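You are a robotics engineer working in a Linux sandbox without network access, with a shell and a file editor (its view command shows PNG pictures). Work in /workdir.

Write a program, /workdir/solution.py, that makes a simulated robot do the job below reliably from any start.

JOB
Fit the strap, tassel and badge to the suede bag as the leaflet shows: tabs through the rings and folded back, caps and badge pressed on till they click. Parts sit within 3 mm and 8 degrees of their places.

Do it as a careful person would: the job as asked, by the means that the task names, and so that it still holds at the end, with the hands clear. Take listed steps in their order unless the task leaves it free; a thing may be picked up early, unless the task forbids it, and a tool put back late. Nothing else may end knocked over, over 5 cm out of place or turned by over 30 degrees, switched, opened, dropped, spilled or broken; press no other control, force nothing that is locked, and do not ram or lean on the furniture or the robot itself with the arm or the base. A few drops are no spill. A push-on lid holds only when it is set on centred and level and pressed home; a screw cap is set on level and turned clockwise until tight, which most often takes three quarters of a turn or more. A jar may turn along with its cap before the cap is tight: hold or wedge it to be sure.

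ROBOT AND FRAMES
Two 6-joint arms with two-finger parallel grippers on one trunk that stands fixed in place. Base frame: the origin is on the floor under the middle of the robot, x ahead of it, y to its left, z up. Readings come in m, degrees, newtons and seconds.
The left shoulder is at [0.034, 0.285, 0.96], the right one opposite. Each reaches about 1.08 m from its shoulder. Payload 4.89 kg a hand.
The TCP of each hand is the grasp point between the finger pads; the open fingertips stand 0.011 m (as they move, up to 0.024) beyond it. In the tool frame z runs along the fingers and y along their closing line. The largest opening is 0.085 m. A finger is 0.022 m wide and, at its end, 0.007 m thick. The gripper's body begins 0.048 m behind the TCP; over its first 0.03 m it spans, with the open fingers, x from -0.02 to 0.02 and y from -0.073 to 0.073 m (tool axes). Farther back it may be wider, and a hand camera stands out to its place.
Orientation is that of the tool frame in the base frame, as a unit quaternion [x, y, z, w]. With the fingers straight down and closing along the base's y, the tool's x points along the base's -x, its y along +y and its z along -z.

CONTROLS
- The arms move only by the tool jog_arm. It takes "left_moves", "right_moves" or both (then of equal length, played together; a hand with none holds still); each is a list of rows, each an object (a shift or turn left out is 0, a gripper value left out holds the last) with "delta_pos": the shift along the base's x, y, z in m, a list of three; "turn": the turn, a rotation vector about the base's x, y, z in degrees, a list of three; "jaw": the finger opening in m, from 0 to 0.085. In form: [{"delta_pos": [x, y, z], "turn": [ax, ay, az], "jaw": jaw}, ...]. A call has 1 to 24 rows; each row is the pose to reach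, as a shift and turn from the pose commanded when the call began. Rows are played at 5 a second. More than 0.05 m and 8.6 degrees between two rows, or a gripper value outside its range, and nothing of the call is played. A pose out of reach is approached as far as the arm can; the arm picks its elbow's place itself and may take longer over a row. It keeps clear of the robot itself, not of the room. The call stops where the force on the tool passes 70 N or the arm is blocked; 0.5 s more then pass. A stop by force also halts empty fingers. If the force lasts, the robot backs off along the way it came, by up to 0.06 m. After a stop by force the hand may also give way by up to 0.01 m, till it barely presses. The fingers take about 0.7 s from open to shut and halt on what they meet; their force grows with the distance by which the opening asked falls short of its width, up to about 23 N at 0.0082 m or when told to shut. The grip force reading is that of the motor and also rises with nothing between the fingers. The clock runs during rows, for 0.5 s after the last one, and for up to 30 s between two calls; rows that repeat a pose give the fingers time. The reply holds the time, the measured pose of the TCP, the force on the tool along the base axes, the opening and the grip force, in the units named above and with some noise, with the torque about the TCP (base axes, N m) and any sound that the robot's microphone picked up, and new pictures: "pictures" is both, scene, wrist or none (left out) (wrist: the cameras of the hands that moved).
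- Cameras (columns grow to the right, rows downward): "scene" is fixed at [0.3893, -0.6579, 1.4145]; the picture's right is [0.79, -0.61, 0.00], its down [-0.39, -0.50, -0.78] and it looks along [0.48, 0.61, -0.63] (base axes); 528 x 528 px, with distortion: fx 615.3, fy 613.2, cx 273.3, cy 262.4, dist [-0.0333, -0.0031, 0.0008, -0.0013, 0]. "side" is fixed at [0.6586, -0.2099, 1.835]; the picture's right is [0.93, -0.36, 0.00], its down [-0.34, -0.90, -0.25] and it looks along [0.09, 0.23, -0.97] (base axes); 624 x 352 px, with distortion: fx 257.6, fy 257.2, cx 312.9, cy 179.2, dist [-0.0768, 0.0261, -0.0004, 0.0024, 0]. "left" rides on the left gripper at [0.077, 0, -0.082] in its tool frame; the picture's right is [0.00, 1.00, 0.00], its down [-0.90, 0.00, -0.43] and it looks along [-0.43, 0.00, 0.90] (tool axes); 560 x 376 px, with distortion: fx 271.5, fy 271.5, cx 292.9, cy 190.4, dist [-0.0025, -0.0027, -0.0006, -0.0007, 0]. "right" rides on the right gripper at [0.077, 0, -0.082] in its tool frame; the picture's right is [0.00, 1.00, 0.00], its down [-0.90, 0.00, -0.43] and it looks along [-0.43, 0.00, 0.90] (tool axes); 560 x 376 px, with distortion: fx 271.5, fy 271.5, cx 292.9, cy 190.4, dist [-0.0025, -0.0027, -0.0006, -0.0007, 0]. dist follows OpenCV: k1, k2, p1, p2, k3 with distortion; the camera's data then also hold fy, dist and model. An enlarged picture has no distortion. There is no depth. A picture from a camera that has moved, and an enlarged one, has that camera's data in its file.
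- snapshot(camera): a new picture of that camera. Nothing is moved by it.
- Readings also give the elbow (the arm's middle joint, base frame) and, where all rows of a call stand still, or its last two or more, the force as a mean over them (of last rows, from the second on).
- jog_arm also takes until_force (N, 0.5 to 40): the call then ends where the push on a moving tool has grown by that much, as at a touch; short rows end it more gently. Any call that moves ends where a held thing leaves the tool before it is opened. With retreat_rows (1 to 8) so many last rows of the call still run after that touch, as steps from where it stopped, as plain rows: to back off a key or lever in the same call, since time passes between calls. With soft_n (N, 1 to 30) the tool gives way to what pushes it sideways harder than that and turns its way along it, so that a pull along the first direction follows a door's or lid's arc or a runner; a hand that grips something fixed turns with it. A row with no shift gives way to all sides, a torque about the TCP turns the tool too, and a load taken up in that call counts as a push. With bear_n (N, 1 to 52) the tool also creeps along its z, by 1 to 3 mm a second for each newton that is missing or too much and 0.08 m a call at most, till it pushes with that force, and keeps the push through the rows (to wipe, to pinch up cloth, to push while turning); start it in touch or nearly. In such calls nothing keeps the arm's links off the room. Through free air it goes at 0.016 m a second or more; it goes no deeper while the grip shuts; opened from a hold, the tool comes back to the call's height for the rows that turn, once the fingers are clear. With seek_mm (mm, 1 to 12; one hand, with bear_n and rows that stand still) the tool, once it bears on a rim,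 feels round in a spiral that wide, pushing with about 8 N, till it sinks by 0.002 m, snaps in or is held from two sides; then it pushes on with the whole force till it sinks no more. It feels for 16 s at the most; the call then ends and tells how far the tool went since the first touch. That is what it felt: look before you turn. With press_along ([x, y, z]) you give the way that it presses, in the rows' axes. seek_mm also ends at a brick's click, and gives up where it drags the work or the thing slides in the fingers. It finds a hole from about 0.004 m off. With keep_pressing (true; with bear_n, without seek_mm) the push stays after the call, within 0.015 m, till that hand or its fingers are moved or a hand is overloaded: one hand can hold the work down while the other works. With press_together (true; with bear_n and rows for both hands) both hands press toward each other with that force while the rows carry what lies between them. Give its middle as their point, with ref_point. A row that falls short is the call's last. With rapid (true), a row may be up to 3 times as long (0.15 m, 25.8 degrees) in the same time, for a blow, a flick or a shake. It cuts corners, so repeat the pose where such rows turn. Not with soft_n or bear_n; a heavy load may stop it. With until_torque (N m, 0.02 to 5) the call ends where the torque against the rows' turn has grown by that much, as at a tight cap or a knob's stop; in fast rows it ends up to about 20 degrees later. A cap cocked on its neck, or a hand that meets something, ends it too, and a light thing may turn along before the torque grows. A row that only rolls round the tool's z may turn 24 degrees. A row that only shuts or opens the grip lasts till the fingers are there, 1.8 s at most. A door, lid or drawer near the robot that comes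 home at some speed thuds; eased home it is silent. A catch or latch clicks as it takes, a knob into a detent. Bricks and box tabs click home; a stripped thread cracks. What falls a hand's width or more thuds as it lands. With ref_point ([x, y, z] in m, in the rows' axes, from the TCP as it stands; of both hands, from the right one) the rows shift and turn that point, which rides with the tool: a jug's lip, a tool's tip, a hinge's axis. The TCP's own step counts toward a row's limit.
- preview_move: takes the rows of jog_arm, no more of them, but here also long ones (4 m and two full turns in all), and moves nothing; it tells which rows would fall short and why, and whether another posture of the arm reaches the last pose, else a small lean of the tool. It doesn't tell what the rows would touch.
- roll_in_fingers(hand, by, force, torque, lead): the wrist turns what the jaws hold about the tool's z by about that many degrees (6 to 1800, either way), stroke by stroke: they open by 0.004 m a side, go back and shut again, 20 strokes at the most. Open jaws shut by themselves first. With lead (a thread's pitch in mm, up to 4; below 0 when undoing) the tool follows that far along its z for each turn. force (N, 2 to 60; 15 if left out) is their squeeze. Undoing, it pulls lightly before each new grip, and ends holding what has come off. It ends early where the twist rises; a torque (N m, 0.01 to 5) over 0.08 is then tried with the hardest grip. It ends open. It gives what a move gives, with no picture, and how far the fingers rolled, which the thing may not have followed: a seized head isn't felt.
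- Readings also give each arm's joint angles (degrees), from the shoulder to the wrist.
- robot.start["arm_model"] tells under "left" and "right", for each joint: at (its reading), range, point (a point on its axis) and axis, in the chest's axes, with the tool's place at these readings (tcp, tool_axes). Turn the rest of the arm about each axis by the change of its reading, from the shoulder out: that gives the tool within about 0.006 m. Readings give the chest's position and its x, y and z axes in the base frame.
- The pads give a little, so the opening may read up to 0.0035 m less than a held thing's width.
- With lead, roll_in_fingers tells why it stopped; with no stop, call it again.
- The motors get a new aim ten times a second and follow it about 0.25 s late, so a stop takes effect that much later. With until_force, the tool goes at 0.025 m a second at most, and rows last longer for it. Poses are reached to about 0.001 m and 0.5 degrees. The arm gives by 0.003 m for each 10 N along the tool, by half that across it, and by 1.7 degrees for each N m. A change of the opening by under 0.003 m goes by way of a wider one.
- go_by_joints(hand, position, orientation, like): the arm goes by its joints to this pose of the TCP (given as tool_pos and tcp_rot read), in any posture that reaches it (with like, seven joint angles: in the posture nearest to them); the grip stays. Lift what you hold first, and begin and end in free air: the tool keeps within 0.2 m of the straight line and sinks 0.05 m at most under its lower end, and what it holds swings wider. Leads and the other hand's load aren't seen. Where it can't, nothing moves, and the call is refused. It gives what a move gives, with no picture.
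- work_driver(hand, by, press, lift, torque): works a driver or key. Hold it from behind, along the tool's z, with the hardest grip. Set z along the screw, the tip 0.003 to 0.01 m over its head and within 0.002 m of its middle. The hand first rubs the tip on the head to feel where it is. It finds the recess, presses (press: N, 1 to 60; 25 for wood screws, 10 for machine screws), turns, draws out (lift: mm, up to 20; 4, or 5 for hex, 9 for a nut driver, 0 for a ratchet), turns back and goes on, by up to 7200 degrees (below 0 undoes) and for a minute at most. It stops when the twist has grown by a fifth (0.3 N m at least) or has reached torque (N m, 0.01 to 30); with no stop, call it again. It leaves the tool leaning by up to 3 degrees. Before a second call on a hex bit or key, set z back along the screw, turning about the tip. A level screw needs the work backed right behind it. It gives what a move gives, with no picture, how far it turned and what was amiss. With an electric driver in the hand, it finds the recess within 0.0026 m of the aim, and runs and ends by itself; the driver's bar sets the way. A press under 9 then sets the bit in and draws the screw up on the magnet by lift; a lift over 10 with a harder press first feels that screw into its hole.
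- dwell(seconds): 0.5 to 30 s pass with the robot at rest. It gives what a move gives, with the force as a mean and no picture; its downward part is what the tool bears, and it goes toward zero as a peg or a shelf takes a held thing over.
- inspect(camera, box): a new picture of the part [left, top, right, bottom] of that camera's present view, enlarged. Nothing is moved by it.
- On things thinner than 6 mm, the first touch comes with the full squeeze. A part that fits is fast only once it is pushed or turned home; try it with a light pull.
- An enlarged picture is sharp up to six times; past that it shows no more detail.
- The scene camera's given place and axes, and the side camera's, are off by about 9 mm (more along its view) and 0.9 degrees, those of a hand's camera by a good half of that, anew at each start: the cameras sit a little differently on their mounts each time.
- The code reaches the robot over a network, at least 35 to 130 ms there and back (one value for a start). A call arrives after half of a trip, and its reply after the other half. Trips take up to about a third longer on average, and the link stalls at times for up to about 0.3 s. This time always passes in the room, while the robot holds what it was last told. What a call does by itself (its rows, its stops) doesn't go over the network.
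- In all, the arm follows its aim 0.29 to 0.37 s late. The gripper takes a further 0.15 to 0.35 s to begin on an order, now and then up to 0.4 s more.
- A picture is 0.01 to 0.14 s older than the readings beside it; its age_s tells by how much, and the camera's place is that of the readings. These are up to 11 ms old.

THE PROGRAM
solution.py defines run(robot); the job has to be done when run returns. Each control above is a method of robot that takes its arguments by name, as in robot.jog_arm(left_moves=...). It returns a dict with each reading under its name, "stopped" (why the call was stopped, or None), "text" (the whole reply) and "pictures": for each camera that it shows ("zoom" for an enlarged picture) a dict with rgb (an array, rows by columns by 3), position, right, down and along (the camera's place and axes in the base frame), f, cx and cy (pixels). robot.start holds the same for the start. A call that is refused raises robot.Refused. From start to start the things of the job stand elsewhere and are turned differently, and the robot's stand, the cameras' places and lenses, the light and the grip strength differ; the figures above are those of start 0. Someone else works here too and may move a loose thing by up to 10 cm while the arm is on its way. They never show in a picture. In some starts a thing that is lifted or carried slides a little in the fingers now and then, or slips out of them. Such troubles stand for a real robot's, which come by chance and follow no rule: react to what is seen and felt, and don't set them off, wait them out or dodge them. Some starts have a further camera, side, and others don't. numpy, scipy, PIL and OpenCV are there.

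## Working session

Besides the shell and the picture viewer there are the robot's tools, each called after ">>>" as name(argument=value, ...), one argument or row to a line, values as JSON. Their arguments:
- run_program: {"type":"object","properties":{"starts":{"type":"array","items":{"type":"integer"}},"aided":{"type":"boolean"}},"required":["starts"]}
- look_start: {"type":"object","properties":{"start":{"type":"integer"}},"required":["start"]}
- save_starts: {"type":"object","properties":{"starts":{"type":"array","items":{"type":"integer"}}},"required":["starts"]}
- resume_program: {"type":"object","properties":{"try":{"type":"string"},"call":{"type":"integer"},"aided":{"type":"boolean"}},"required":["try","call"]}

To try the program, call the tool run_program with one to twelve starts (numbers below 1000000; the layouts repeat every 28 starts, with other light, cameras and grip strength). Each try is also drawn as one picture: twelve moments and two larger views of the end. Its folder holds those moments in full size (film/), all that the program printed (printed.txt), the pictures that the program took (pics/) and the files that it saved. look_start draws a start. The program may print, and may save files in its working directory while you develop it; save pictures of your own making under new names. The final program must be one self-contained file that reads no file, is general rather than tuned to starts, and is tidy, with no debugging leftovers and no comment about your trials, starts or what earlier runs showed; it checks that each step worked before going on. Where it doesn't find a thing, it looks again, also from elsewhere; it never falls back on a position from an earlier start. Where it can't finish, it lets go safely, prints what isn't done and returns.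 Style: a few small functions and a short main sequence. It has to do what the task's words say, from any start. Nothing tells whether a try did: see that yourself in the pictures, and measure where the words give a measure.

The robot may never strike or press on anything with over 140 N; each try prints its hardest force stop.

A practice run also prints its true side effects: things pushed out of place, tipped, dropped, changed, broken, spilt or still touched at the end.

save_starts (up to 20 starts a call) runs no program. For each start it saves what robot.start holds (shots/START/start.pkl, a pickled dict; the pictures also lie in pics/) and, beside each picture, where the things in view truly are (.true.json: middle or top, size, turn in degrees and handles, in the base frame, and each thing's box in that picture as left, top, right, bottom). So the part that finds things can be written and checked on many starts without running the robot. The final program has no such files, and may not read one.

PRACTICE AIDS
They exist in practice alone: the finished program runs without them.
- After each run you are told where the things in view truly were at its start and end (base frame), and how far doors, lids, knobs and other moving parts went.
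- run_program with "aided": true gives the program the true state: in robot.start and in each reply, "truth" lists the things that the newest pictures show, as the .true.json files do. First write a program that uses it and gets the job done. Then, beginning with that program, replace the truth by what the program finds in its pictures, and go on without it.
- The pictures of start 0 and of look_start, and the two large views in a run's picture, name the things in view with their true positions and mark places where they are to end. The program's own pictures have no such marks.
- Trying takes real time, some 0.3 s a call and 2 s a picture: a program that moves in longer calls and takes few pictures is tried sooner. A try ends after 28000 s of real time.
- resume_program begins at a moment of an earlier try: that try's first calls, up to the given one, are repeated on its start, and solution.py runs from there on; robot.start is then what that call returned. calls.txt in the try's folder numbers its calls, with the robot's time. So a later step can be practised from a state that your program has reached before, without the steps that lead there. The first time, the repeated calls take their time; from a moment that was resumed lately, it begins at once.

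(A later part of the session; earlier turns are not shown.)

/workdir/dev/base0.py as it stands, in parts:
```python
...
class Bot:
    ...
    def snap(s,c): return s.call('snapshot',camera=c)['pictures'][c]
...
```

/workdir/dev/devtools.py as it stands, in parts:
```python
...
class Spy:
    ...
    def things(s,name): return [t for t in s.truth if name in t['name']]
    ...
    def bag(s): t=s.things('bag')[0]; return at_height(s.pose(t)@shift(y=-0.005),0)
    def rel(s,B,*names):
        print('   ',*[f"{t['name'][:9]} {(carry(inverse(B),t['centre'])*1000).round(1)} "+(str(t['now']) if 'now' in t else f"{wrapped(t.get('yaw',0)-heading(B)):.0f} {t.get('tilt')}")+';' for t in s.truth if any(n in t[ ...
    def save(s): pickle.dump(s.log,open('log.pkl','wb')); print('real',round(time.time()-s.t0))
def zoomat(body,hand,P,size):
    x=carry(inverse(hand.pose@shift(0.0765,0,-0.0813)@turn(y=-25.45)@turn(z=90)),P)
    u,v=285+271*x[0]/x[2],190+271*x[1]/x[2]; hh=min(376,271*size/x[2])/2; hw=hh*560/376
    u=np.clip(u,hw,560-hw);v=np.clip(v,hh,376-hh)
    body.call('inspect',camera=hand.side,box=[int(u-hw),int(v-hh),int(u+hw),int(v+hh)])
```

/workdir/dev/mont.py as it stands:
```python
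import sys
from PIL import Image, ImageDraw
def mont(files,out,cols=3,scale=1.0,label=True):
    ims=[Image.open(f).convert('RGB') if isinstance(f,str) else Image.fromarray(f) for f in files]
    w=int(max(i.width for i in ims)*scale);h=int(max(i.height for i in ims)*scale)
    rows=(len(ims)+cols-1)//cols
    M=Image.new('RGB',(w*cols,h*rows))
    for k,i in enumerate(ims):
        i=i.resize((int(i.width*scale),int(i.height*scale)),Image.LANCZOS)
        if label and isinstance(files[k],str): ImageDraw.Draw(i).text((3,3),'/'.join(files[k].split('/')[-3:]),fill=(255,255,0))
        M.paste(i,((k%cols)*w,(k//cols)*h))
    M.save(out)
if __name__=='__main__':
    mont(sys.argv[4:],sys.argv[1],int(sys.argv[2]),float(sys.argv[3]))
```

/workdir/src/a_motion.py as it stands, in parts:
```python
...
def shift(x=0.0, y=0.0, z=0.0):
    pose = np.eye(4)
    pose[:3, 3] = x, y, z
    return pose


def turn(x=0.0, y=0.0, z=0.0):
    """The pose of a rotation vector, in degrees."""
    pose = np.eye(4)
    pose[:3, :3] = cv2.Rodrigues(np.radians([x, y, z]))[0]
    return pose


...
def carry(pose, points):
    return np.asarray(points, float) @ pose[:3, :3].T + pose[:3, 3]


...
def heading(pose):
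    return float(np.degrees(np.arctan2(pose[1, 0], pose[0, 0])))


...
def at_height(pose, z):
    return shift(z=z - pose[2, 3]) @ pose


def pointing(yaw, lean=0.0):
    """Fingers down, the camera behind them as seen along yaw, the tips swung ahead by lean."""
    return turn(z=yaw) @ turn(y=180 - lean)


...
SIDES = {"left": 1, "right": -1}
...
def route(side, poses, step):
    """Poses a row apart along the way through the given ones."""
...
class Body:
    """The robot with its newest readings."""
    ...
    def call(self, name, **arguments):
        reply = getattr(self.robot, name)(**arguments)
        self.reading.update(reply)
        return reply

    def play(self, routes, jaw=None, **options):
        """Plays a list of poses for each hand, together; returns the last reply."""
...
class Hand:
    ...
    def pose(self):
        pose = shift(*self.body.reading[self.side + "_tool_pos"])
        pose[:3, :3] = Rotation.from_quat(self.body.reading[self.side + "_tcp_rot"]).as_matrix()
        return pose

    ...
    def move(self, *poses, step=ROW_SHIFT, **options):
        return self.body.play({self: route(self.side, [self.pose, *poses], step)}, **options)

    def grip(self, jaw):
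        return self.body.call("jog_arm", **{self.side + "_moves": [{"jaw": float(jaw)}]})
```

View /workdir/v/a.png

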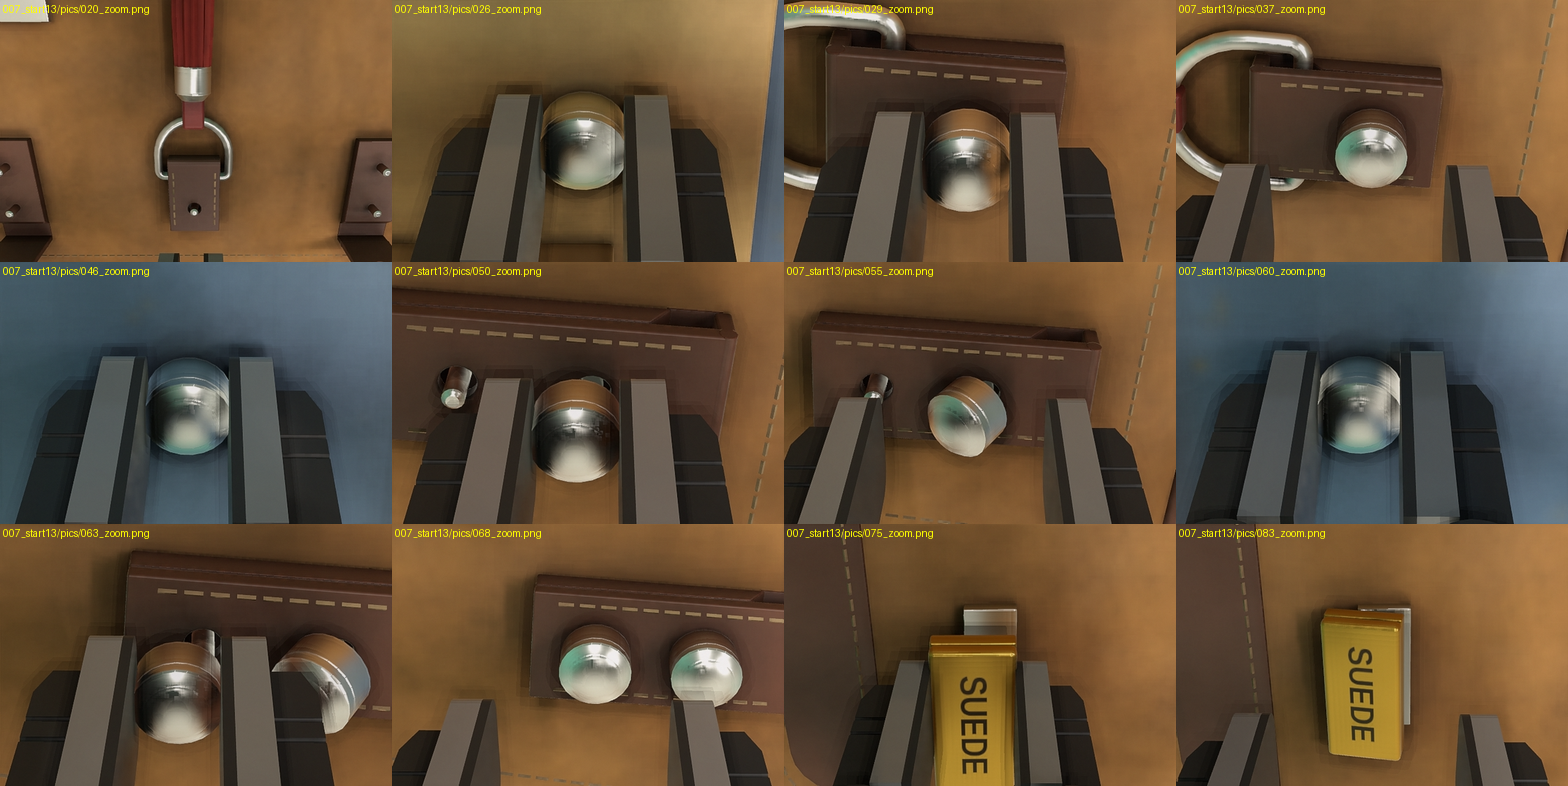

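```bash
cd /workdir; cat > dev/e6.py <<'E'
up=lambda p,z: shift(z=z)@p
def testA(s,b,B):
    c=B[:3,3]
    def P(h,a,z):
        sg=SIDES[h.side]; tip=carry(shift(*c)@turn(z=a),[0.10*sg,0.119*sg,z])
        return shift(*tip)@pointing(a,20 if sg>0 else 0)@shift(z=-0.024)
    b.play({h:route(h.side,[h.pose,P(h,18,0.9),P(h,18,0.775)],0.04) for h in b.hands},jaw=0)
    for a0,a1 in((18,-20),(-20,-55)):
        b.play({h:[P(h,a,0.775) for a in np.linspace(a0,a1,10)[1:]] for h in b.hands},pictures='scene'); s.rel(B,'bag')
    b.play({h:route(h.side,[h.pose,P(h,-50,0.775),P(h,-50,0.9)],0.04) for h in b.hands}); s.rel(B,'bag')
def testB(s,b,B):
    h=b.left; snap=lambda c='left': b.call('snapshot',camera=c)
    G=shift(0,0.03,0.83)@pointing(90); B2=shift(0.75,0,0)
    h.move(up(B@G,0.08),B@G,jaw=0.04); h.grip(0); h.move(B2@G,step=0.015); s.rel(B2,'bag','tab'); h.grip(0.045); h.move(up(B2@G,0.12)); snap(); B=s.bag(); print(B[:3,3],heading(B))
    G=shift(0,0.016,0.021)@pointing(90)
    rings=sorted([t for t in s.start['truth'] if 'ring' in t['name']],key=lambda t:-t['centre'][0])
    for t,x in zip(rings,(0.09,-0.09)):
        T=s.pose(t)@G; Q=B@shift(x,0.103,0.801)@G
        h.move(at_height(T,0.92),up(T,0.02)); h.move(T); h.grip(0)
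        h.move(at_height(T,0.91),shift(y=-0.005)@up(Q,0.08)); snap(); s.rel(B,'ring','tab')
        h.move(shift(y=-0.005)@up(Q,0.02),up(Q,0.008)); h.move(up(Q,0.001)); s.rel(B,'ring'); h.grip(0.045); h.move(up(Q,0.1)); snap(); s.rel(B,'ring','tab')
    h.move(shift(0.72,0.2,1.0)@pointing(0)); snap(); h.move(shift(0.6,0.35,1.05)@pointing(0)); snap('scene')
    h=b.right
    F=lambda y,z,x: B@shift(x,y,z+0.024)@pointing(90)
    for x in (-0.09,0.09):
        h.move(at_height(h.pose,max(0.92,h.pose[2,3])),F(0.095,0.88,x),F(0.095,0.84,x),jaw=0.009)
        for y,z in ((0.075,0.838),(0.062,0.83),(0.052,0.822)):
            h.move(F(y,z,x),step=0.01); s.rel(B,'ring','tab')
        h.move(F(0.044,0.798,x),until_force=10,step=0.005); s.rel(B,'ring','tab')
        h.move(F(0.1,0.88,x)); snap('right'); s.rel(B,'ring','tab')
    h.move(shift(0.6,-0.25,1.05)@pointing(0)); snap('scene');s.rel(B,'ring','tab')
def run(robot):
    s=Spy(robot); b=Body(s); B=s.bag()
    try: {-171:testA}.get(round(heading(B)),testB)(s,b,B)
    finally: s.save(); print(' '*2000)
E
cat src/a_motion.py dev/devtools.py dev/e6.py > solution.py
```

```text
(no output)
```

>>> run_program(
  starts=[0,5],
  aided=true,
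)

```text
start 0: the program ran to its end; ended at 10 s after 4 calls; force stops 0; side effects: none; picture: runs/008_start0/film.png
truly, at the start (base frame, m): tan suede bag middle [0.793, 0.036, 0.775], turned -171.0 degrees; red tassel middle [0.925, -0.384, 0.752], turned -135.0 degrees; strap ring middle [0.783, 0.494, 0.745], turned 6.0 degrees; strap ring middle [0.791, 0.277, 0.745], turned -19.0 degrees; rivet cap middle [0.724, -0.269, 0.754], turned 6.0 degrees; rivet cap middle [0.772, -0.401, 0.745], turned -120.0 degrees; rivet cap middle [0.95, -0.2, 0.747], turned -92.0 degrees; rivet cap middle [0.947, -0.297, 0.745], turned -61.0 degrees; rivet cap middle [0.695, -0.124, 0.747], turned -175.0 degrees; brass badge middle [0.832, -0.307, 0.761], turned -91.0 degrees; right leather tab middle [0.715, -0.047, 0.831], turned to 0.0 degrees (shut 90.0, open 0.0); middle leather tab middle [0.797, 0.012, 0.821], turned to -0.0 degrees (shut 90.0, open 0.0)
truly, at the end (base frame, m): tan suede bag middle [0.789, 0.039, 0.775], turned 123.0 degrees; red tassel middle [0.925, -0.384, 0.752], turned -135.0 degrees; strap ring middle [0.783, 0.494, 0.745], turned 6.0 degrees; strap ring middle [0.791, 0.277, 0.745], turned -19.0 degrees; rivet cap middle [0.724, -0.269, 0.754], turned 6.0 degrees; rivet cap middle [0.772, -0.401, 0.745], turned -120.0 degrees; rivet cap middle [0.95, -0.2, 0.747], turned -92.0 degrees; rivet cap middle [0.947, -0.297, 0.745], turned -61.0 degrees; rivet cap middle [0.695, -0.124, 0.747], turned -175.0 degrees; brass badge middle [0.832, -0.307, 0.761], turned -91.0 degrees; right leather tab middle [0.686, 0.079, 0.83], turned to 11.2 degrees (shut 90.0, open 0.0); middle leather tab middle [0.769, 0.026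, 0.821], turned to 0.0 degrees (shut 90.0, open 0.0); left leather tab middle [0.779, -0.075, 0.831], turned to -0.0 degrees (shut 90.0, open 0.0); leaflet middle [1.199, 0.088, 0.873], turned -80.0 degrees; rivet board middle [0.82, -0.257, 0.749], turned -91.0 degrees
truly, parts that move: right leather tab turns from 90 (shut) to 0 (open) degrees: 0 at the start, 0 to 11.2 on the way, 11.2 at the end; middle leather tab turns from 90 (shut) to 0 (open) degrees: -0 at the start, -0 to -0 on the way, 0 at the end; left leather tab turns from 90 (shut) to 0 (open) degrees: -0 at the start, -0 to -0 on the way, -0 at the end

2 t6.1 l [0.9193, 0.125, 0.7979] F [0.5, 4.5, -2.1] w 0.0
2 t6.1 r [0.6585, -0.038, 0.8008] F [-0.4, -5.8, 0.3] w 0.0001
    tan suede [  1.5   1.7 775. ] -31 0;
3 t8.7 l [0.9439, 0.0332, 0.7989] F [2.3, 4.5, -0.3] w 0.0
3 t8.7 r [0.6356, 0.0543, 0.7992] F [-4.2, -7.2, 3.6] w 0.0001
    tan suede [  3.5   1.4 775. ] -66 0;
4 t10.4 l [0.9412, 0.0445, 0.9204] F [-0.4, 0.6, -0.3] w 0.0
4 t10.4 r [0.6375, 0.0433, 0.9232] F [0.4, -0.6, 0.5] w 0.0001
    tan suede [  3.5   1.4 775. ] -66 0;
real 18

start 5: the program ran to its end; ended at 67 s after 46 calls; force stops 0; side effects: none; picture: runs/008_start5/film.png
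truly, at the start (base frame, m): tan suede bag middle [0.859, 0.032, 0.775], turned -16.0 degrees; red tassel middle [0.976, -0.292, 0.747], turned 63.0 degrees; strap ring middle [0.629, 0.322, 0.745], turned -33.0 degrees; strap ring middle [0.682, 0.239, 0.745], turned -67.0 degrees; rivet cap middle [0.836, -0.398, 0.754], turned -47.0 degrees; rivet cap middle [0.608, -0.167, 0.745], turned -147.0 degrees; rivet cap middle [0.741, -0.436, 0.745], turned 59.0 degrees; rivet cap middle [0.741, -0.174, 0.747], turned 179.0 degrees; rivet cap middle [0.801, -0.35, 0.754], turned -5.0 degrees; brass badge middle [0.758, -0.356, 0.761], turned -95.0 degrees; left leather tab middle [0.791, 0.124, 0.831], turned to 0.0 degrees (shut 90.0, open 0.0); middle leather tab middle [0.866, 0.056, 0.821], turned to -0.0 degrees (shut 90.0, open 0.0); rivet board middle [0.751, -0.305, 0.749], turned -95.0 degrees; right leather tab middle [0.965, 0.076, 0.831], turned to 0.0 degrees (shut 90.0, open 0.0); looped shoulder strap middle [0.757, 0.364, 0.75], its own corners [[0.648, 0.329, 0.745], [0.692, 0.256, 0.745], [0.701, 0.234, 0.745], [0.627, 0.342, 0.745]], 90% lying open
truly, at the end (base frame, m): tan suede bag middle [0.769, 0.017, 0.775], turned 2.0 degrees; red tassel middle [0.976, -0.292, 0.747], turned 63.0 degrees; strap ring middle [0.676, 0.103, 0.801], turned 7.0 degrees; strap ring middle [0.858, 0.109, 0.801], turned -3.0 degrees; rivet cap middle [0.836, -0.398, 0.754], turned -47.0 degrees; rivet cap middle [0.608, -0.167, 0.745], turned -147.0 degrees; rivet cap middle [0.741, -0.436, 0.745], turned 59.0 degrees; rivet cap middle [0.741, -0.174, 0.747], turned 179.0 degrees; rivet cap middle [0.801, -0.35, 0.754], turned -5.0 degrees; brass badge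 middle [0.758, -0.356, 0.761], turned -95.0 degrees; rivet board middle [0.751, -0.305, 0.749], turned -95.0 degrees; looped shoulder strap middle [0.762, 0.234, 0.765], its own corners [[0.686, 0.121, 0.799], [0.847, 0.126, 0.799], [0.871, 0.125, 0.799], [0.662, 0.118, 0.799]], 95% lying open; left leather tab middle [0.678, 0.058, 0.811], turned to 72.8 degrees (shut 90.0, open 0.0); middle leather tab middle [0.768, 0.041, 0.821], turned to 0.4 degrees (shut 90.0, open 0.0)
truly, parts that move: left leather tab turns from 90 (shut) to 0 (open) degrees: 0 at the start, 0 to 75.5 on the way, 72.8 at the end; middle leather tab turns from 90 (shut) to 0 (open) degrees: -0 at the start, -0.1 to 0.4 on the way, 0.4 at the end; right leather tab turns from 90 (shut) to 0 (open) degrees: 0 at the start, -1.9 to 76.2 on the way, 68.6 at the end
as far as the arm can: row 1 (row 1: joint 3 at its end (1 is at the shoulder); short by 0.031
    strap rin [-78.7 103.6 801. ] 8 9; strap rin [103.1 113.8 801. ] -2 10; right lea [103.9  67.8 813. ] 68.6; middle le [ 14.3  43.3 821. ] 0.4; left leat [-75.9  58.7 811. ] 72.8;
45 t66.7 r [0.5996, -0.2483, 1.0517] F [-0.4, 0.1, 0.3] w 0.0093
    strap rin [-78.7 103.6 801. ] 8 9; strap rin [103.1 112.8 801. ] -2 10; left leat [-75.9  58.7 811. ] 72.8; middle le [ 14.3  43.3 821. ] 0.4;
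real 127
```

```bash
cd /workdir; for d in runs/008*; do cat $d/printed.txt | tr -s ' ' | sed 's/middle le[^;]*;//; s/ leat* \[[^]]*\]//g'; done;  python3 dev/mont.py v/a.png 3 0.9 $(ls runs/008_start5/pics/*.png | grep -v 000_ | tail -6)
```

```text
1 t3.5 l [0.8427, 0.1826, 0.7968] F [0.8, 0.1, -0.6] w 0.0
1 t3.5 r [0.7338, -0.1035, 0.7975] F [0.4, 0.1, 0.6] w 0.0001
2 t6.1 l [0.9193, 0.125, 0.7979] F [0.5, 4.5, -2.1] w 0.0
2 t6.1 r [0.6585, -0.038, 0.8008] F [-0.4, -5.8, 0.3] w 0.0001
 tan suede [ 1.5 1.7 775. ] -31 0;
3 t8.7 l [0.9439, 0.0332, 0.7989] F [2.3, 4.5, -0.3] w 0.0
3 t8.7 r [0.6356, 0.0543, 0.7992] F [-4.2, -7.2, 3.6] w 0.0001
 tan suede [ 3.5 1.4 775. ] -66 0;
4 t10.4 l [0.9412, 0.0445, 0.9204] F [-0.4, 0.6, -0.3] w 0.0
4 t10.4 r [0.6375, 0.0433, 0.9232] F [0.4, -0.6, 0.5] w 0.0001
 tan suede [ 3.5 1.4 775. ] -66 0;
real 18
 
1 t3.1 l [0.8639, 0.0576, 0.831] F [0.1, 0.2, 0.1] w 0.0401
2 t4.7 l [0.865, 0.0575, 0.8312] F [4.8, -0.7, 2.0] w 0.0248
3 t7.0 l [0.7539, 0.029, 0.8311] F [8.7, 2.5, 3.7] w 0.0248
 tan suede [ 4. 3. 775.] -1 0;  left -0.0; right -0.0;
4 t9.2 l [0.7537, 0.0289, 0.8312] F [-0.5, -0.1, 0.2] w 0.045
5 t10.5 l [0.7482, 0.0303, 0.9473] F [0.0, 0.0, 0.2] w 0.045
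[ 0.7529 -0.002 0. ] -1.0
7 t13.8 l [0.6935, 0.2463, 0.7896] F [0.6, -0.2, 0.2] w 0.045
8 t14.7 l [0.6981, 0.245, 0.7644] F [-0.9, -0.4, -0.1] w 0.045
9 t16.3 l [0.6981, 0.2451, 0.7642] F [0.2, -0.5, 0.5] w 0.0241
10 t19.6 l [0.8465, 0.1103, 0.902] F [0.3, -0.3, -0.4] w 0.0241
 strap rin [-132.6 322.7 745. ] -64 0; strap rin [ 91.4 96.6 882. ] -1 0; right -0.0;  left -0.0;
12 t21.1 l [0.8451, 0.1143, 0.8278] F [0.2, -0.1, -0.7] w 0.0241
13 t22.0 l [0.845, 0.1151, 0.8231] F [-0.5, 0.4, 0.1] w 0.0241
 strap rin [-132.6 322.7 745. ] -64 0; strap rin [ 90.3 100.6 804. ] 0 0;
14 t23.4 l [0.8449, 0.1151, 0.8231] F [-0.6, 0.0, 0.5] w 0.0447
15 t24.9 l [0.8435, 0.1151, 0.922] F [0.3, 0.0, -0.3] w 0.0447
 strap rin [-132.6 322.7 745. ] -63 0; strap rin [ 94.4 99.7 800. ] -10 29; right -1.4;  left -0.0;
17 t27.7 l [0.6376, 0.3335, 0.788] F [0.2, -0.8, -0.5] w 0.0447
18 t28.7 l [0.64, 0.335, 0.7706] F [2.2, -2.1, 12.6] w 0.046
19 t30.2 l [0.6396, 0.3361, 0.77] F [0.0, 0.1, 12.4] w 0.0241
20 t32.8 l [0.6644, 0.1136, 0.8974] F [-0.4, -0.6, -0.9] w 0.0241
 strap rin [-90.5 89.4 886. ] -1 24; strap rin [ 91.3 101.6 799. ] -1 31; left -0.0;  right -1.6;
22 t34.2 l [0.6645, 0.1197, 0.8297] F [0.3, 0.3, 0.1] w 0.0241
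23 t35.2 l [0.6644, 0.1185, 0.8233] F [0.1, -1.1, -0.3] w 0.0241
 strap rin [-90.6 94.4 812. ] -1 24; strap rin [ 91.3 101.6 799. ] -1 31;
24 t36.5 l [0.6651, 0.1184, 0.8233] F [-0.2, -0.2, 0.5] w 0.0447
25 t37.9 l [0.6646, 0.1183, 0.922] F [-0.1, -0.1, 0.1] w 0.0447
 strap rin [-89.6 98.4 800. ] 3 33; strap rin [ 91.3 101.6 799. ] -2 31; left 4.0;  right -1.8;
27 t40.9 l [0.7213, 0.2017, 0.9976] F [-1.0, 0.8, -1.2] w 0.0447
29 t42.9 l [0.5988, 0.3507, 1.0517] F [-0.1, 0.2, 1.3] w 0.0447
31 t47.5 r [0.6645, 0.0931, 0.8634] F [0.1, 0.1, -0.3] w 0.0096
32 t48.6 r [0.6647, 0.075, 0.8612] F [0.5, -0.6, -0.4] w 0.0096
 strap rin [-88.6 96.5 801. ] 3 29; strap rin [ 91.3 101.6 799. ] -2 31; left 19.8;  right -1.8;
33 t49.8 r [0.6634, 0.0621, 0.8555] F [0.1, -0.8, 0.8] w 0.0096
 strap rin [-88.6 95.5 801. ] 2 20; strap rin [ 91.3 101.6 799. ] -2 31; left 42.1;  right -1.8;
34 t50.9 r [0.6635, 0.0513, 0.8467] F [-0.2, -0.1, -0.3] w 0.0096
 strap rin [-89.6 94.5 801. ] 3 13; strap rin [ 91.3 101.6 799. ] -2 31; left 63.2;  right -1.8;
35 t52.7 r [0.6635, 0.0488, 0.8381] F [-0.2, 0.0, 3.6] w 0.0096 stopped in row 6 F
 strap rin [-89.6 94.5 801. ] 3 8; strap rin [ 91.3 101.6 799. ] -2 31; left 75.5;  right -1.9;
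36 t53.8 r [0.6649, 0.0995, 0.9022] F [-0.3, 0.9, 0.0] w 0.0096
 strap rin [-89.6 94.5 801. ] 3 9; strap rin [ 91.3 101.6 799. ] -2 31; left 73.0;  right -1.9;
38 t55.7 r [0.8051, 0.0933, 0.9087] F [-0.8, -0.3, 0.6] w 0.0096 right hand out of reach, approached as far as the arm can: row 5 (row 5: joint 3 at its end (1 is at the shoulder); short by 0.041
39 t57.3 r [0.8184, 0.0839, 0.8885] F [-0.2, -0.5, -0.4] w 0.0096 right hand out of reach, approached as far as the arm can: row 4 (row 4: joint 3 at its end (1 is at the shoulder); short by 0.01 
 strap rin [-89.6 94.5 801. ] 3 9; strap rin [ 91.3 101.6 799. ] -2 31; right -1.9;  left 73.0;
40 t59.7 r [0.8408, 0.0525, 0.8677] F [-15.3, -15.8, 25.5] w 0.0136
 strap rin [-80.6 98.6 801. ] 3 9; strap rin [100.3 102.8 801. ] -1 22; right 32.0;  left 73.0;
41 t61.0 r [0.8446, 0.0531, 0.8334] F [-9.3, -5.5, 5.2] w 0.0119
 strap rin [-78.7 103.6 801. ] 7 9; strap rin [103.1 112.8 801. ] -2 8; right 75.5;  left 72.8;
42 t62.4 r [0.8442, 0.0524, 0.8325] F [-7.4, -1.0, 4.9] w 0.0119 stopped in row 4 F
 strap rin [-78.7 103.6 801. ] 7 9; strap rin [103.1 112.8 801. ] -2 8; right 76.2;  left 72.8;
43 t63.3 r [0.8445, 0.0554, 0.8384] F [-8.5, -4.4, 0.9] w 0.0116 right hand out of reach, approached as far as the arm can: row 1 (row 1: joint 3 at its end (1 is at the shoulder); short by 0.031
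 strap rin [-78.7 103.6 801. ] 8 9; strap rin [103.1 113.8 801. ] -2 10; right 68.6;  left 72.8;
45 t66.7 r [0.5996, -0.2483, 1.0517] F [-0.4, 0.1, 0.3] w 0.0093
 strap rin [-78.7 103.6 801. ] 8 9; strap rin [103.1 112.8 801. ] -2 10; left 72.8; 
real 127
 
```

View /workdir/v/a.png

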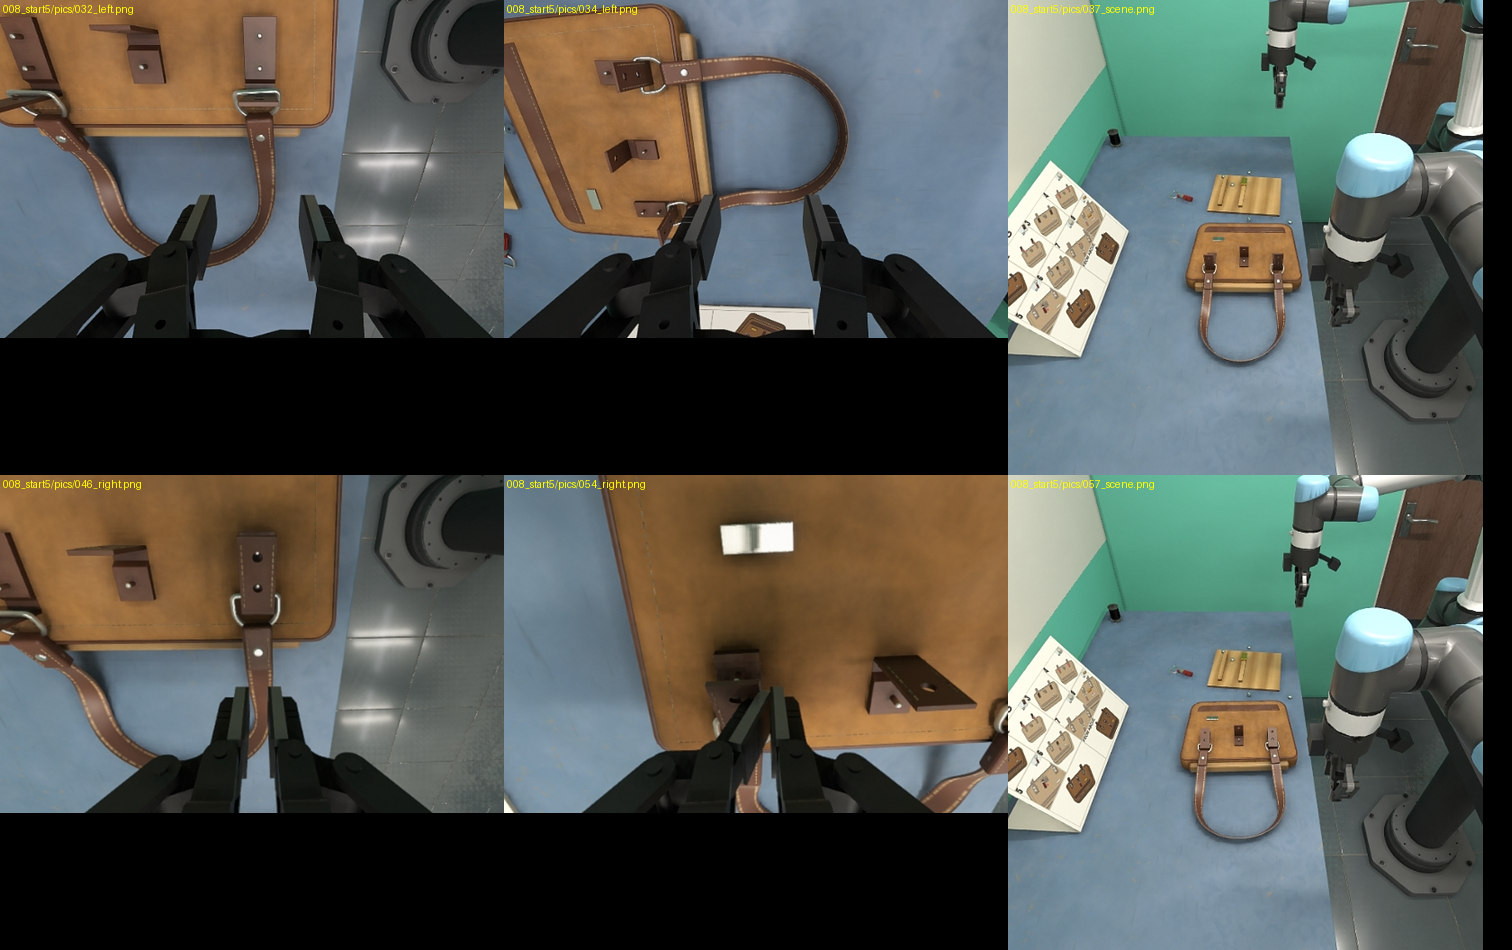

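```bash
cd /workdir
cat > dev/e7.py <<'E'
up=lambda p,z: shift(z=z)@p
def hang(s,b,B):
    h=b.left; G=shift(0,0.016,0.021)@pointing(90); W=np.eye(4)
    T=s.pose(s.things('ring')[1])@G
    h.move(up(T,0.03),jaw=0.045); h.move(T); h.grip(0)
    H=shift(0.68,0.42,1.31)@pointing(90)
    h.move(at_height(H,1.0)); h.move(at_height(H,1.2)); s.rel(W,'ring');h.move(at_height(H,1.26),step=0.02); s.rel(W,'ring');h.move(H,step=0.02); s.rel(W,'ring')
    for i in range(8): b.call('dwell',seconds=0.5); print(s.last['t'],end=''); s.rel(W,'ring')
    b.right.move(shift(0.55,-0.15,1.05)@turn(z=90)@turn(y=-60)@pointing(180)); b.call('inspect',camera='right',box=[0,0,560,376])
    for y,z in((0.42,1.28),(0.40,1.25),(0.36,1.2),(0.2,0.95)):
        h.move(shift(0.68,y,z)@pointing(90)); s.rel(W,'ring'); b.call('inspect',camera='right',box=[0,0,560,376])
def seat(s,b,B):
    h=b.left; G=shift(0,0.016,0.021)@pointing(90);snap=lambda c='left': b.call('snapshot',camera=c)
    b.right.move(shift(0.6,-0.25,1.0)@pointing(0))
    Q=B@shift(-0.09,0.095,0.801)@G
    h.move(up(Q,0.08),up(Q,0.01),jaw=0.05); h.move(Q); h.grip(0); snap(); s.rel(B,'ring','left l')
    h.move(shift(y=0.008)@Q); s.rel(B,'ring','left l','bag'); h.grip(0.04);s.rel(B,'ring','left l')
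    F=lambda y,z,x=-0.09: B@shift(x,y,z+0.024)@pointing(90)
    h.move(up(Q,0.04)); h.move(F(0.044,0.835),F(0.044,0.82),jaw=0.009); h.move(F(0.044,0.798),until_force=10,step=0.005); s.rel(B,'ring','left l')
    h.move(F(0.1,0.86)); zoomat(b,h,carry(B,[-0.09,0.09,0.8]),0.1);s.rel(B,'ring','left l')
    b.call('dwell',seconds=3);s.rel(B,'ring','left l')
    h.move(B@shift(-0.13,0.08,0.85)@pointing(0,40),jaw=0.06);zoomat(b,h,carry(B,[-0.09,0.09,0.8]),0.06)
def press(s,b,B):
    h=b.right; F=lambda x,y,z: B@shift(x,y,z+0.024)@pointing(90)
    h.move(up(h.pose,0.05))
    for x,y in((0,0.053),(0.09,0.033),(0.09,0.055)):
        h.move(F(x,y,0.84),F(x,y,0.819),jaw=0)
        for f in (4,8,12,16,20,30):
            r=h.move(F(x,y,0.80),until_force=f,step=0.001); print(f,[t['centre'][2] for t in s.things('cap')])
            if 'snap' in r['text']: break
        h.move(F(x,y,0.84))
def run(robot):
    s=Spy(robot); b=Body(s); B=s.bag()
    try: {-171:hang,-1:seat,-5:press}[round(heading(B))](s,b,B)
    finally: s.save()
E
cat src/a_motion.py dev/devtools.py dev/e7.py > solution.py
```

```text
(no output)
```

>>> run_program(
  starts=[0],
  aided=true,
)

```text
start 0: the program ran to its end; ended at 30 s after 25 calls; force stops 0; side effects: sb ring right is still touched; sb strap is still touched; picture: runs/009_start0/film.png
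truly, at the start (base frame, m): tan suede bag middle [0.793, 0.036, 0.775], turned -171.0 degrees; red tassel middle [0.925, -0.384, 0.752], turned -135.0 degrees; strap ring middle [0.783, 0.494, 0.745], turned 6.0 degrees; strap ring middle [0.791, 0.277, 0.745], turned -19.0 degrees; rivet cap middle [0.724, -0.269, 0.754], turned 6.0 degrees; rivet cap middle [0.772, -0.401, 0.745], turned -120.0 degrees; rivet cap middle [0.95, -0.2, 0.747], turned -92.0 degrees; rivet cap middle [0.947, -0.297, 0.745], turned -61.0 degrees; rivet cap middle [0.695, -0.124, 0.747], turned -175.0 degrees; brass badge middle [0.832, -0.307, 0.761], turned -91.0 degrees; right leather tab middle [0.715, -0.047, 0.831], turned to 0.0 degrees (shut 90.0, open 0.0); middle leather tab middle [0.797, 0.012, 0.821], turned to -0.0 degrees (shut 90.0, open 0.0)
truly, at the end (base frame, m): tan suede bag middle [0.793, 0.036, 0.775], turned -171.0 degrees; red tassel middle [0.925, -0.384, 0.752], turned -135.0 degrees; strap ring middle [0.648, 0.407, 0.746], turned -39.0 degrees; strap ring middle [0.682, 0.186, 0.93], turned 0.0 degrees; rivet cap middle [0.724, -0.269, 0.754], turned 6.0 degrees; rivet cap middle [0.772, -0.401, 0.745], turned -120.0 degrees; rivet cap middle [0.95, -0.2, 0.747], turned -92.0 degrees; rivet cap middle [0.947, -0.297, 0.745], turned -61.0 degrees; rivet cap middle [0.695, -0.124, 0.747], turned -175.0 degrees; brass badge middle [0.832, -0.307, 0.761], turned -91.0 degrees; looped shoulder strap middle [0.614, 0.265, 0.788], its own corners [[0.647, 0.387, 0.745], [0.672, 0.202, 0.929], [0.693, 0.202, 0.928], [0.628, 0.402, 0.746]], 89% lying open; middle leather tab middle [0.797, 0.012, 0.821], turned to -0.0 degrees (shut 90.0, open 0.0); right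 leather tab middle [0.715, -0.047, 0.831], turned to 0.0 degrees (shut 90.0, open 0.0); left leather tab middle [0.893, -0.019, 0.831], turned to 0.0 degrees (shut 90.0, open 0.0); rivet board middle [0.82, -0.257, 0.749], turned -91.0 degrees
truly, parts that move: right leather tab turns from 90 (shut) to 0 (open) degrees: 0 at the start, 0 to 0 on the way, 0 at the end; middle leather tab turns from 90 (shut) to 0 (open) degrees: -0 at the start, -0 to -0 on the way, -0 at the end; left leather tab turns from 90 (shut) to 0 (open) degrees: 0 at the start, 0 to 0 on the way, 0 at the end
1 t2.7 l [0.7983, 0.2927, 0.7972] F [1.0, -0.1, -0.4] w 0.0451
2 t3.6 l [0.7957, 0.2913, 0.765] F [0.3, -0.1, 0.4] w 0.0451
3 t5.6 l [0.7959, 0.2915, 0.7646] F [0.0, -0.5, 0.3] w 0.024
4 t7.7 l [0.6779, 0.4193, 0.9993] F [-0.4, 0.2, 0.0] w 0.024
5 t9.4 l [0.6811, 0.4209, 1.2014] F [0.1, 0.3, 0.3] w 0.024
    strap rin [716. 482. 746.] -5 4; strap rin [ 681.  406. 1183.] 0 1;
6 t10.7 l [0.6796, 0.4194, 1.2588] F [0.5, -0.5, -0.1] w 0.024
    strap rin [724. 466. 764.] -34 32; strap rin [ 680.  405. 1240.] 0 1;
7 t12.0 l [0.6787, 0.4217, 1.3102] F [-0.1, 0.5, -0.9] w 0.024
    strap rin [627. 443. 786.] -105 87; strap rin [ 679.  407. 1292.] 0 1;
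13.1    strap rin [657. 435. 785.] -97 87; strap rin [ 678.  407. 1292.] 0 1;
14.1    strap rin [718. 441. 787.] -69 94; strap rin [ 678.  407. 1292.] 0 1;
15.2    strap rin [709. 465. 786.] -64 95; strap rin [ 678.  407. 1292.] 0 1;
16.2    strap rin [658. 437. 785.] -85 88; strap rin [ 678.  407. 1292.] 0 1;
17.3    strap rin [663. 409. 786.] -88 88; strap rin [ 678.  407. 1292.] 0 1;
18.4    strap rin [693. 458. 785.] -73 92; strap rin [ 678.  407. 1292.] 0 1;
19.4    strap rin [696. 469. 786.] -72 93; strap rin [ 678.  407. 1292.] 0 1;
20.5    strap rin [678. 420. 785.] -79 90; strap rin [ 678.  407. 1292.] 0 1;
16 t24.0 r [0.5495, -0.15, 1.0496] F [0.0, 0.0, -0.6] w 0.0852
18 t24.9 l [0.6803, 0.4193, 1.2803] F [-0.1, 0.0, -1.3] w 0.024
    strap rin [639. 431. 769.] -82 119; strap rin [ 680.  405. 1262.] 0 1;
20 t25.9 l [0.6802, 0.4004, 1.2504] F [0.7, 0.2, -0.1] w 0.024
    strap rin [631. 427. 759.] -79 144; strap rin [ 680.  385. 1232.] 0 1;
22 t27.1 l [0.6795, 0.3589, 1.201] F [-0.6, -0.6, 0.0] w 0.024
    strap rin [648. 407. 746.] -38 180; strap rin [ 680.  344. 1182.] 0 1;
24 t29.4 l [0.6827, 0.2013, 0.948] F [-0.6, 0.2, 0.2] w 0.024
    strap rin [648. 407. 746.] -39 180; strap rin [683. 186. 930.] 0 1;
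real 77
```

>>> resume_program(
  try="runs/008_start5",
  call=36,
  aided=true,
)

```text
start 5: the program ran to its end; ended at 79 s after 15 calls; force stops 0; side effects: none; picture: runs/010_start5/film.png
truly, at the start (base frame, m): tan suede bag middle [0.859, 0.032, 0.775], turned -16.0 degrees; red tassel middle [0.976, -0.292, 0.747], turned 63.0 degrees; strap ring middle [0.629, 0.322, 0.745], turned -33.0 degrees; strap ring middle [0.682, 0.239, 0.745], turned -67.0 degrees; rivet cap middle [0.836, -0.398, 0.754], turned -47.0 degrees; rivet cap middle [0.608, -0.167, 0.745], turned -147.0 degrees; rivet cap middle [0.741, -0.436, 0.745], turned 59.0 degrees; rivet cap middle [0.741, -0.174, 0.747], turned 179.0 degrees; rivet cap middle [0.801, -0.35, 0.754], turned -5.0 degrees; brass badge middle [0.758, -0.356, 0.761], turned -95.0 degrees; left leather tab middle [0.791, 0.124, 0.831], turned to 0.0 degrees (shut 90.0, open 0.0); middle leather tab middle [0.866, 0.056, 0.821], turned to -0.0 degrees (shut 90.0, open 0.0); rivet board middle [0.751, -0.305, 0.749], turned -95.0 degrees; right leather tab middle [0.965, 0.076, 0.831], turned to 0.0 degrees (shut 90.0, open 0.0); looped shoulder strap middle [0.757, 0.364, 0.75], its own corners [[0.648, 0.329, 0.745], [0.692, 0.256, 0.745], [0.701, 0.234, 0.745], [0.627, 0.342, 0.745]], 90% lying open
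truly, at the end (base frame, m): tan suede bag middle [0.753, 0.003, 0.775], turned -1.0 degrees; red tassel middle [0.976, -0.292, 0.747], turned 63.0 degrees; strap ring middle [0.665, 0.101, 0.801], turned 2.0 degrees; strap ring middle [0.846, 0.098, 0.799], turned -3.0 degrees; rivet cap middle [0.836, -0.398, 0.754], turned -47.0 degrees; rivet cap middle [0.608, -0.167, 0.745], turned -147.0 degrees; rivet cap middle [0.741, -0.436, 0.745], turned 59.0 degrees; rivet cap middle [0.741, -0.174, 0.747], turned 179.0 degrees; rivet cap middle [0.801, -0.35, 0.754], turned -5.0 degrees; brass badge middle [0.758, -0.356, 0.761], turned -95.0 degrees; left leather tab middle [0.664, 0.047, 0.803], turned to 90.0 degrees (shut 90.0, open 0.0); middle leather tab middle [0.754, 0.028, 0.821], turned to 0.4 degrees (shut 90.0, open 0.0); looped shoulder strap middle [0.757, 0.227, 0.763], its own corners [[0.676, 0.117, 0.8], [0.835, 0.113, 0.79], [0.859, 0.111, 0.791], [0.652, 0.116, 0.8]], 95% lying open; right leather tab middle [0.844, 0.074, 0.831], turned to -2.2 degrees (shut 90.0, open 0.0); rivet board middle [0.751, -0.305, 0.749], turned -95.0 degrees
truly, parts that move: left leather tab turns from 90 (shut) to 0 (open) degrees: 0 at the start, 0 to 90 on the way, 90 at the end; middle leather tab turns from 90 (shut) to 0 (open) degrees: -0 at the start, -0.1 to 0.4 on the way, 0.4 at the end; right leather tab turns from 90 (shut) to 0 (open) degrees: 0 at the start, -2.2 to 0 on the way, -2.2 at the end
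1 t57.0 r [0.5989, -0.2506, 1.0003] F [0.3, 0.4, 0.1] w 0.0096
2 t60.5 l [0.6645, 0.1092, 0.8311] F [-0.3, -0.2, 0.0] w 0.0502
3 t61.5 l [0.6646, 0.1114, 0.8223] F [-0.5, 0.0, 0.3] w 0.0502
4 t63.6 l [0.6646, 0.1114, 0.8224] F [-1.4, -0.1, -0.3] w 0.024
    strap rin [-90.6  94.4 801. ] 0 9; strap rin [ 91.3 101.6 799. ] -2 31; left leat [-89.8  48.4 812. ] 71.6;
6 t64.7 l [0.6649, 0.1188, 0.8208] F [-0.4, -2.6, -0.4] w 0.024
    tan suede [  0.   5. 775.] 0 0; strap rin [-89.7 101.4 800. ] 0 10; strap rin [ 91.3 101.6 799. ] -2 31; left leat [-89.9  53.4 820. ] 52.3;
7 t66.0 l [0.6649, 0.1194, 0.8216] F [0.5, -0.9, 0.3] w 0.04
    strap rin [-89.7 102.4 800. ] 2 12; strap rin [ 91.3 101.6 799. ] -2 31; left leat [-89.9  58.4 825. ] 36.9;
8 t67.0 l [0.6655, 0.1095, 0.8627] F [-0.1, -0.5, 0.5] w 0.04
9 t68.3 l [0.6635, 0.0439, 0.8438] F [-0.1, 0.5, -0.4] w 0.0094
10 t70.3 l [0.6645, 0.0449, 0.8285] F [0.2, 0.0, 1.7] w 0.0094 heard: click stopped in row 5 (left hand): the force on the tool changed by as much as was asked; the commanded pose now lies on the row's line
    strap rin [-89.7 101.4 801. ] 3 3; strap rin [ 91.3 101.6 799. ] -2 31; left leat [-89.8  47.4 803. ] 90.0;
11 t71.4 l [0.666, 0.0989, 0.8828] F [0.2, 0.5, 0.0] w 0.0094
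    strap rin [-89.7 101.4 801. ] 3 3; strap rin [ 91.3 101.6 799. ] -2 31; left leat [-89.8  47.4 803. ] 90.0;
    strap rin [-89.7 101.4 801. ] 3 3; strap rin [ 91.3 101.6 799. ] -2 31; left leat [-89.8  47.4 803. ] 90.0;
14 t78.4 l [0.6229, 0.0805, 0.8508] F [0.7, 0.4, 0.3] w 0.0603
real 39
```

>>> resume_program(
  try="runs/007_start13",
  call=66,
  aided=true,
)

```text
start 13: the program ran to its end; ended at 145 s after 18 calls; force stops 0; side effects: none; picture: runs/011_start13/film.png
truly, at the start (base frame, m): tan suede bag middle [0.779, -0.132, 0.775], turned -5.0 degrees; red tassel middle [0.613, -0.495, 0.747], turned -143.0 degrees; strap ring middle [0.744, 0.265, 0.745], turned -111.0 degrees; strap ring middle [0.63, 0.175, 0.756], turned 17.0 degrees; rivet cap middle [0.915, -0.53, 0.745], turned -114.0 degrees; rivet cap middle [0.77, -0.665, 0.745], turned -9.0 degrees; rivet cap middle [0.843, -0.385, 0.745], turned 152.0 degrees; rivet cap middle [0.631, -0.57, 0.745], turned -67.0 degrees; rivet cap middle [0.749, -0.453, 0.754], turned -9.0 degrees; brass badge middle [0.78, -0.57, 0.761], turned -90.0 degrees; left leather tab middle [0.695, -0.054, 0.831], turned to 0.0 degrees (shut 90.0, open 0.0); middle leather tab middle [0.781, -0.107, 0.821], turned to -0.0 degrees (shut 90.0, open 0.0); rivet board middle [0.768, -0.52, 0.749], turned -90.0 degrees; looped shoulder strap middle [0.78, 0.147, 0.749], its own corners [[0.755, 0.248, 0.745], [0.625, 0.158, 0.766], [0.631, 0.16, 0.743], [0.764, 0.27, 0.745]], 91% lying open; right leather tab middle [0.875, -0.069, 0.831], turned to 0.0 degrees (shut 90.0, open 0.0)
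truly, at the end (base frame, m): tan suede bag middle [0.779, -0.132, 0.775], turned -5.0 degrees; red tassel middle [0.779, -0.141, 0.803], turned 175.0 degrees; strap ring middle [0.744, 0.265, 0.745], turned -111.0 degrees; strap ring middle [0.63, 0.175, 0.756], turned 17.0 degrees; rivet cap middle [0.915, -0.53, 0.745], turned -114.0 degrees; rivet cap middle [0.873, -0.09, 0.81], turned -13.0 degrees; rivet cap middle [0.871, -0.112, 0.81], turned 155.0 degrees; rivet cap middle [0.631, -0.57, 0.745], turned -67.0 degrees; rivet cap middle [0.783, -0.084, 0.81], turned -14.0 degrees; brass badge middle [0.854, -0.184, 0.802], turned -4.0 degrees; right leather tab middle [0.873, -0.097, 0.803], turned to 90.0 degrees (shut 90.0, open 0.0); middle leather tab middle [0.783, -0.089, 0.803], turned to 90.0 degrees (shut 90.0, open 0.0); left leather tab middle [0.695, -0.054, 0.831], turned to -0.0 degrees (shut 90.0, open 0.0); leaflet middle [1.133, -0.083, 0.873], turned -90.0 degrees; looped shoulder strap middle [0.78, 0.147, 0.749], its own corners [[0.755, 0.248, 0.745], [0.625, 0.158, 0.766], [0.631, 0.16, 0.743], [0.764, 0.27, 0.745]], 91% lying open
truly, parts that move: left leather tab turns from 90 (shut) to 0 (open) degrees: 0 at the start, 0 to 0 on the way, -0 at the end; middle leather tab turns from 90 (shut) to 0 (open) degrees: -0 at the start, -0 to 90 on the way, 90 at the end; right leather tab turns from 90 (shut) to 0 (open) degrees: 0 at the start, 0 to 90 on the way, 90 at the end
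1 t108.9 r [0.8503, -0.1828, 0.9038] F [0.2, -0.1, -0.6] w 0.0352
2 t112.3 r [0.7826, -0.0853, 0.8436] F [-0.1, 0.6, -0.5] w 0.0
3 t114.7 r [0.7833, -0.0843, 0.8395] F [0.8, -0.2, 1.6] w 0.0 stopped in row 9 F
4 [0.745, 0.81, 0.811, 0.745, 0.811]
4 t116.6 r [0.7831, -0.0841, 0.8385] F [0.6, -0.5, 0.8] w 0.0 heard: snap stopped in row 7 F
8 [0.745, 0.81, 0.811, 0.745, 0.81]
5 t117.4 r [0.7835, -0.0853, 0.864] F [-0.1, -0.6, 0.2] w 0.0
6 t118.7 r [0.8711, -0.1133, 0.844] F [0.5, 1.5, -0.1] w 0.0
7 t121.0 r [0.8708, -0.1119, 0.8396] F [0.1, 0.2, 0.2] w 0.0 stopped in row 8 F
4 [0.745, 0.81, 0.811, 0.745, 0.81]
8 t122.9 r [0.871, -0.1118, 0.8396] F [0.8, -0.5, 1.2] w 0.0 stopped in row 7 F
8 [0.745, 0.81, 0.811, 0.745, 0.81]
9 t125.5 r [0.8708, -0.112, 0.8385] F [1.0, 0.3, 1.6] w 0.0 heard: snap stopped in row 10 F
12 [0.745, 0.81, 0.81, 0.745, 0.81]
10 t126.4 r [0.872, -0.1121, 0.8628] F [0.4, -0.9, 0.0] w 0.0
11 t127.6 r [0.8726, -0.0893, 0.8437] F [-0.7, 0.6, -0.3] w 0.0
12 t130.1 r [0.8726, -0.0898, 0.8382] F [-0.3, -0.6, 0.5] w 0.0 stopped in row 10 F
4 [0.745, 0.81, 0.81, 0.745, 0.81]
13 t132.0 r [0.8725, -0.0898, 0.8382] F [0.2, -0.2, 1.1] w 0.0 stopped in row 7 F
8 [0.745, 0.81, 0.81, 0.745, 0.81]
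14 t134.4 r [0.8729, -0.0897, 0.8382] F [0.0, -0.6, 0.9] w 0.0 stopped in row 9 F
12 [0.745, 0.81, 0.81, 0.745, 0.81]
15 t137.2 r [0.873, -0.0895, 0.8381] F [-0.5, -0.3, 2.0] w 0.0 stopped in row 11 F
16 [0.745, 0.81, 0.81, 0.745, 0.81]
16 t140.6 r [0.873, -0.09, 0.8381] F [0.7, 0.8, 3.4] w 0.0 stopped in row 14 F
20 [0.745, 0.81, 0.81, 0.745, 0.81]
17 t144.3 r [0.8732, -0.09, 0.838] F [-3.2, 0.9, 26.3] w 0.0
30 [0.745, 0.81, 0.81, 0.745, 0.81]
18 t145.1 r [0.8729, -0.091, 0.8488] F [0.7, 0.2, -0.3] w 0.0
real 62
```

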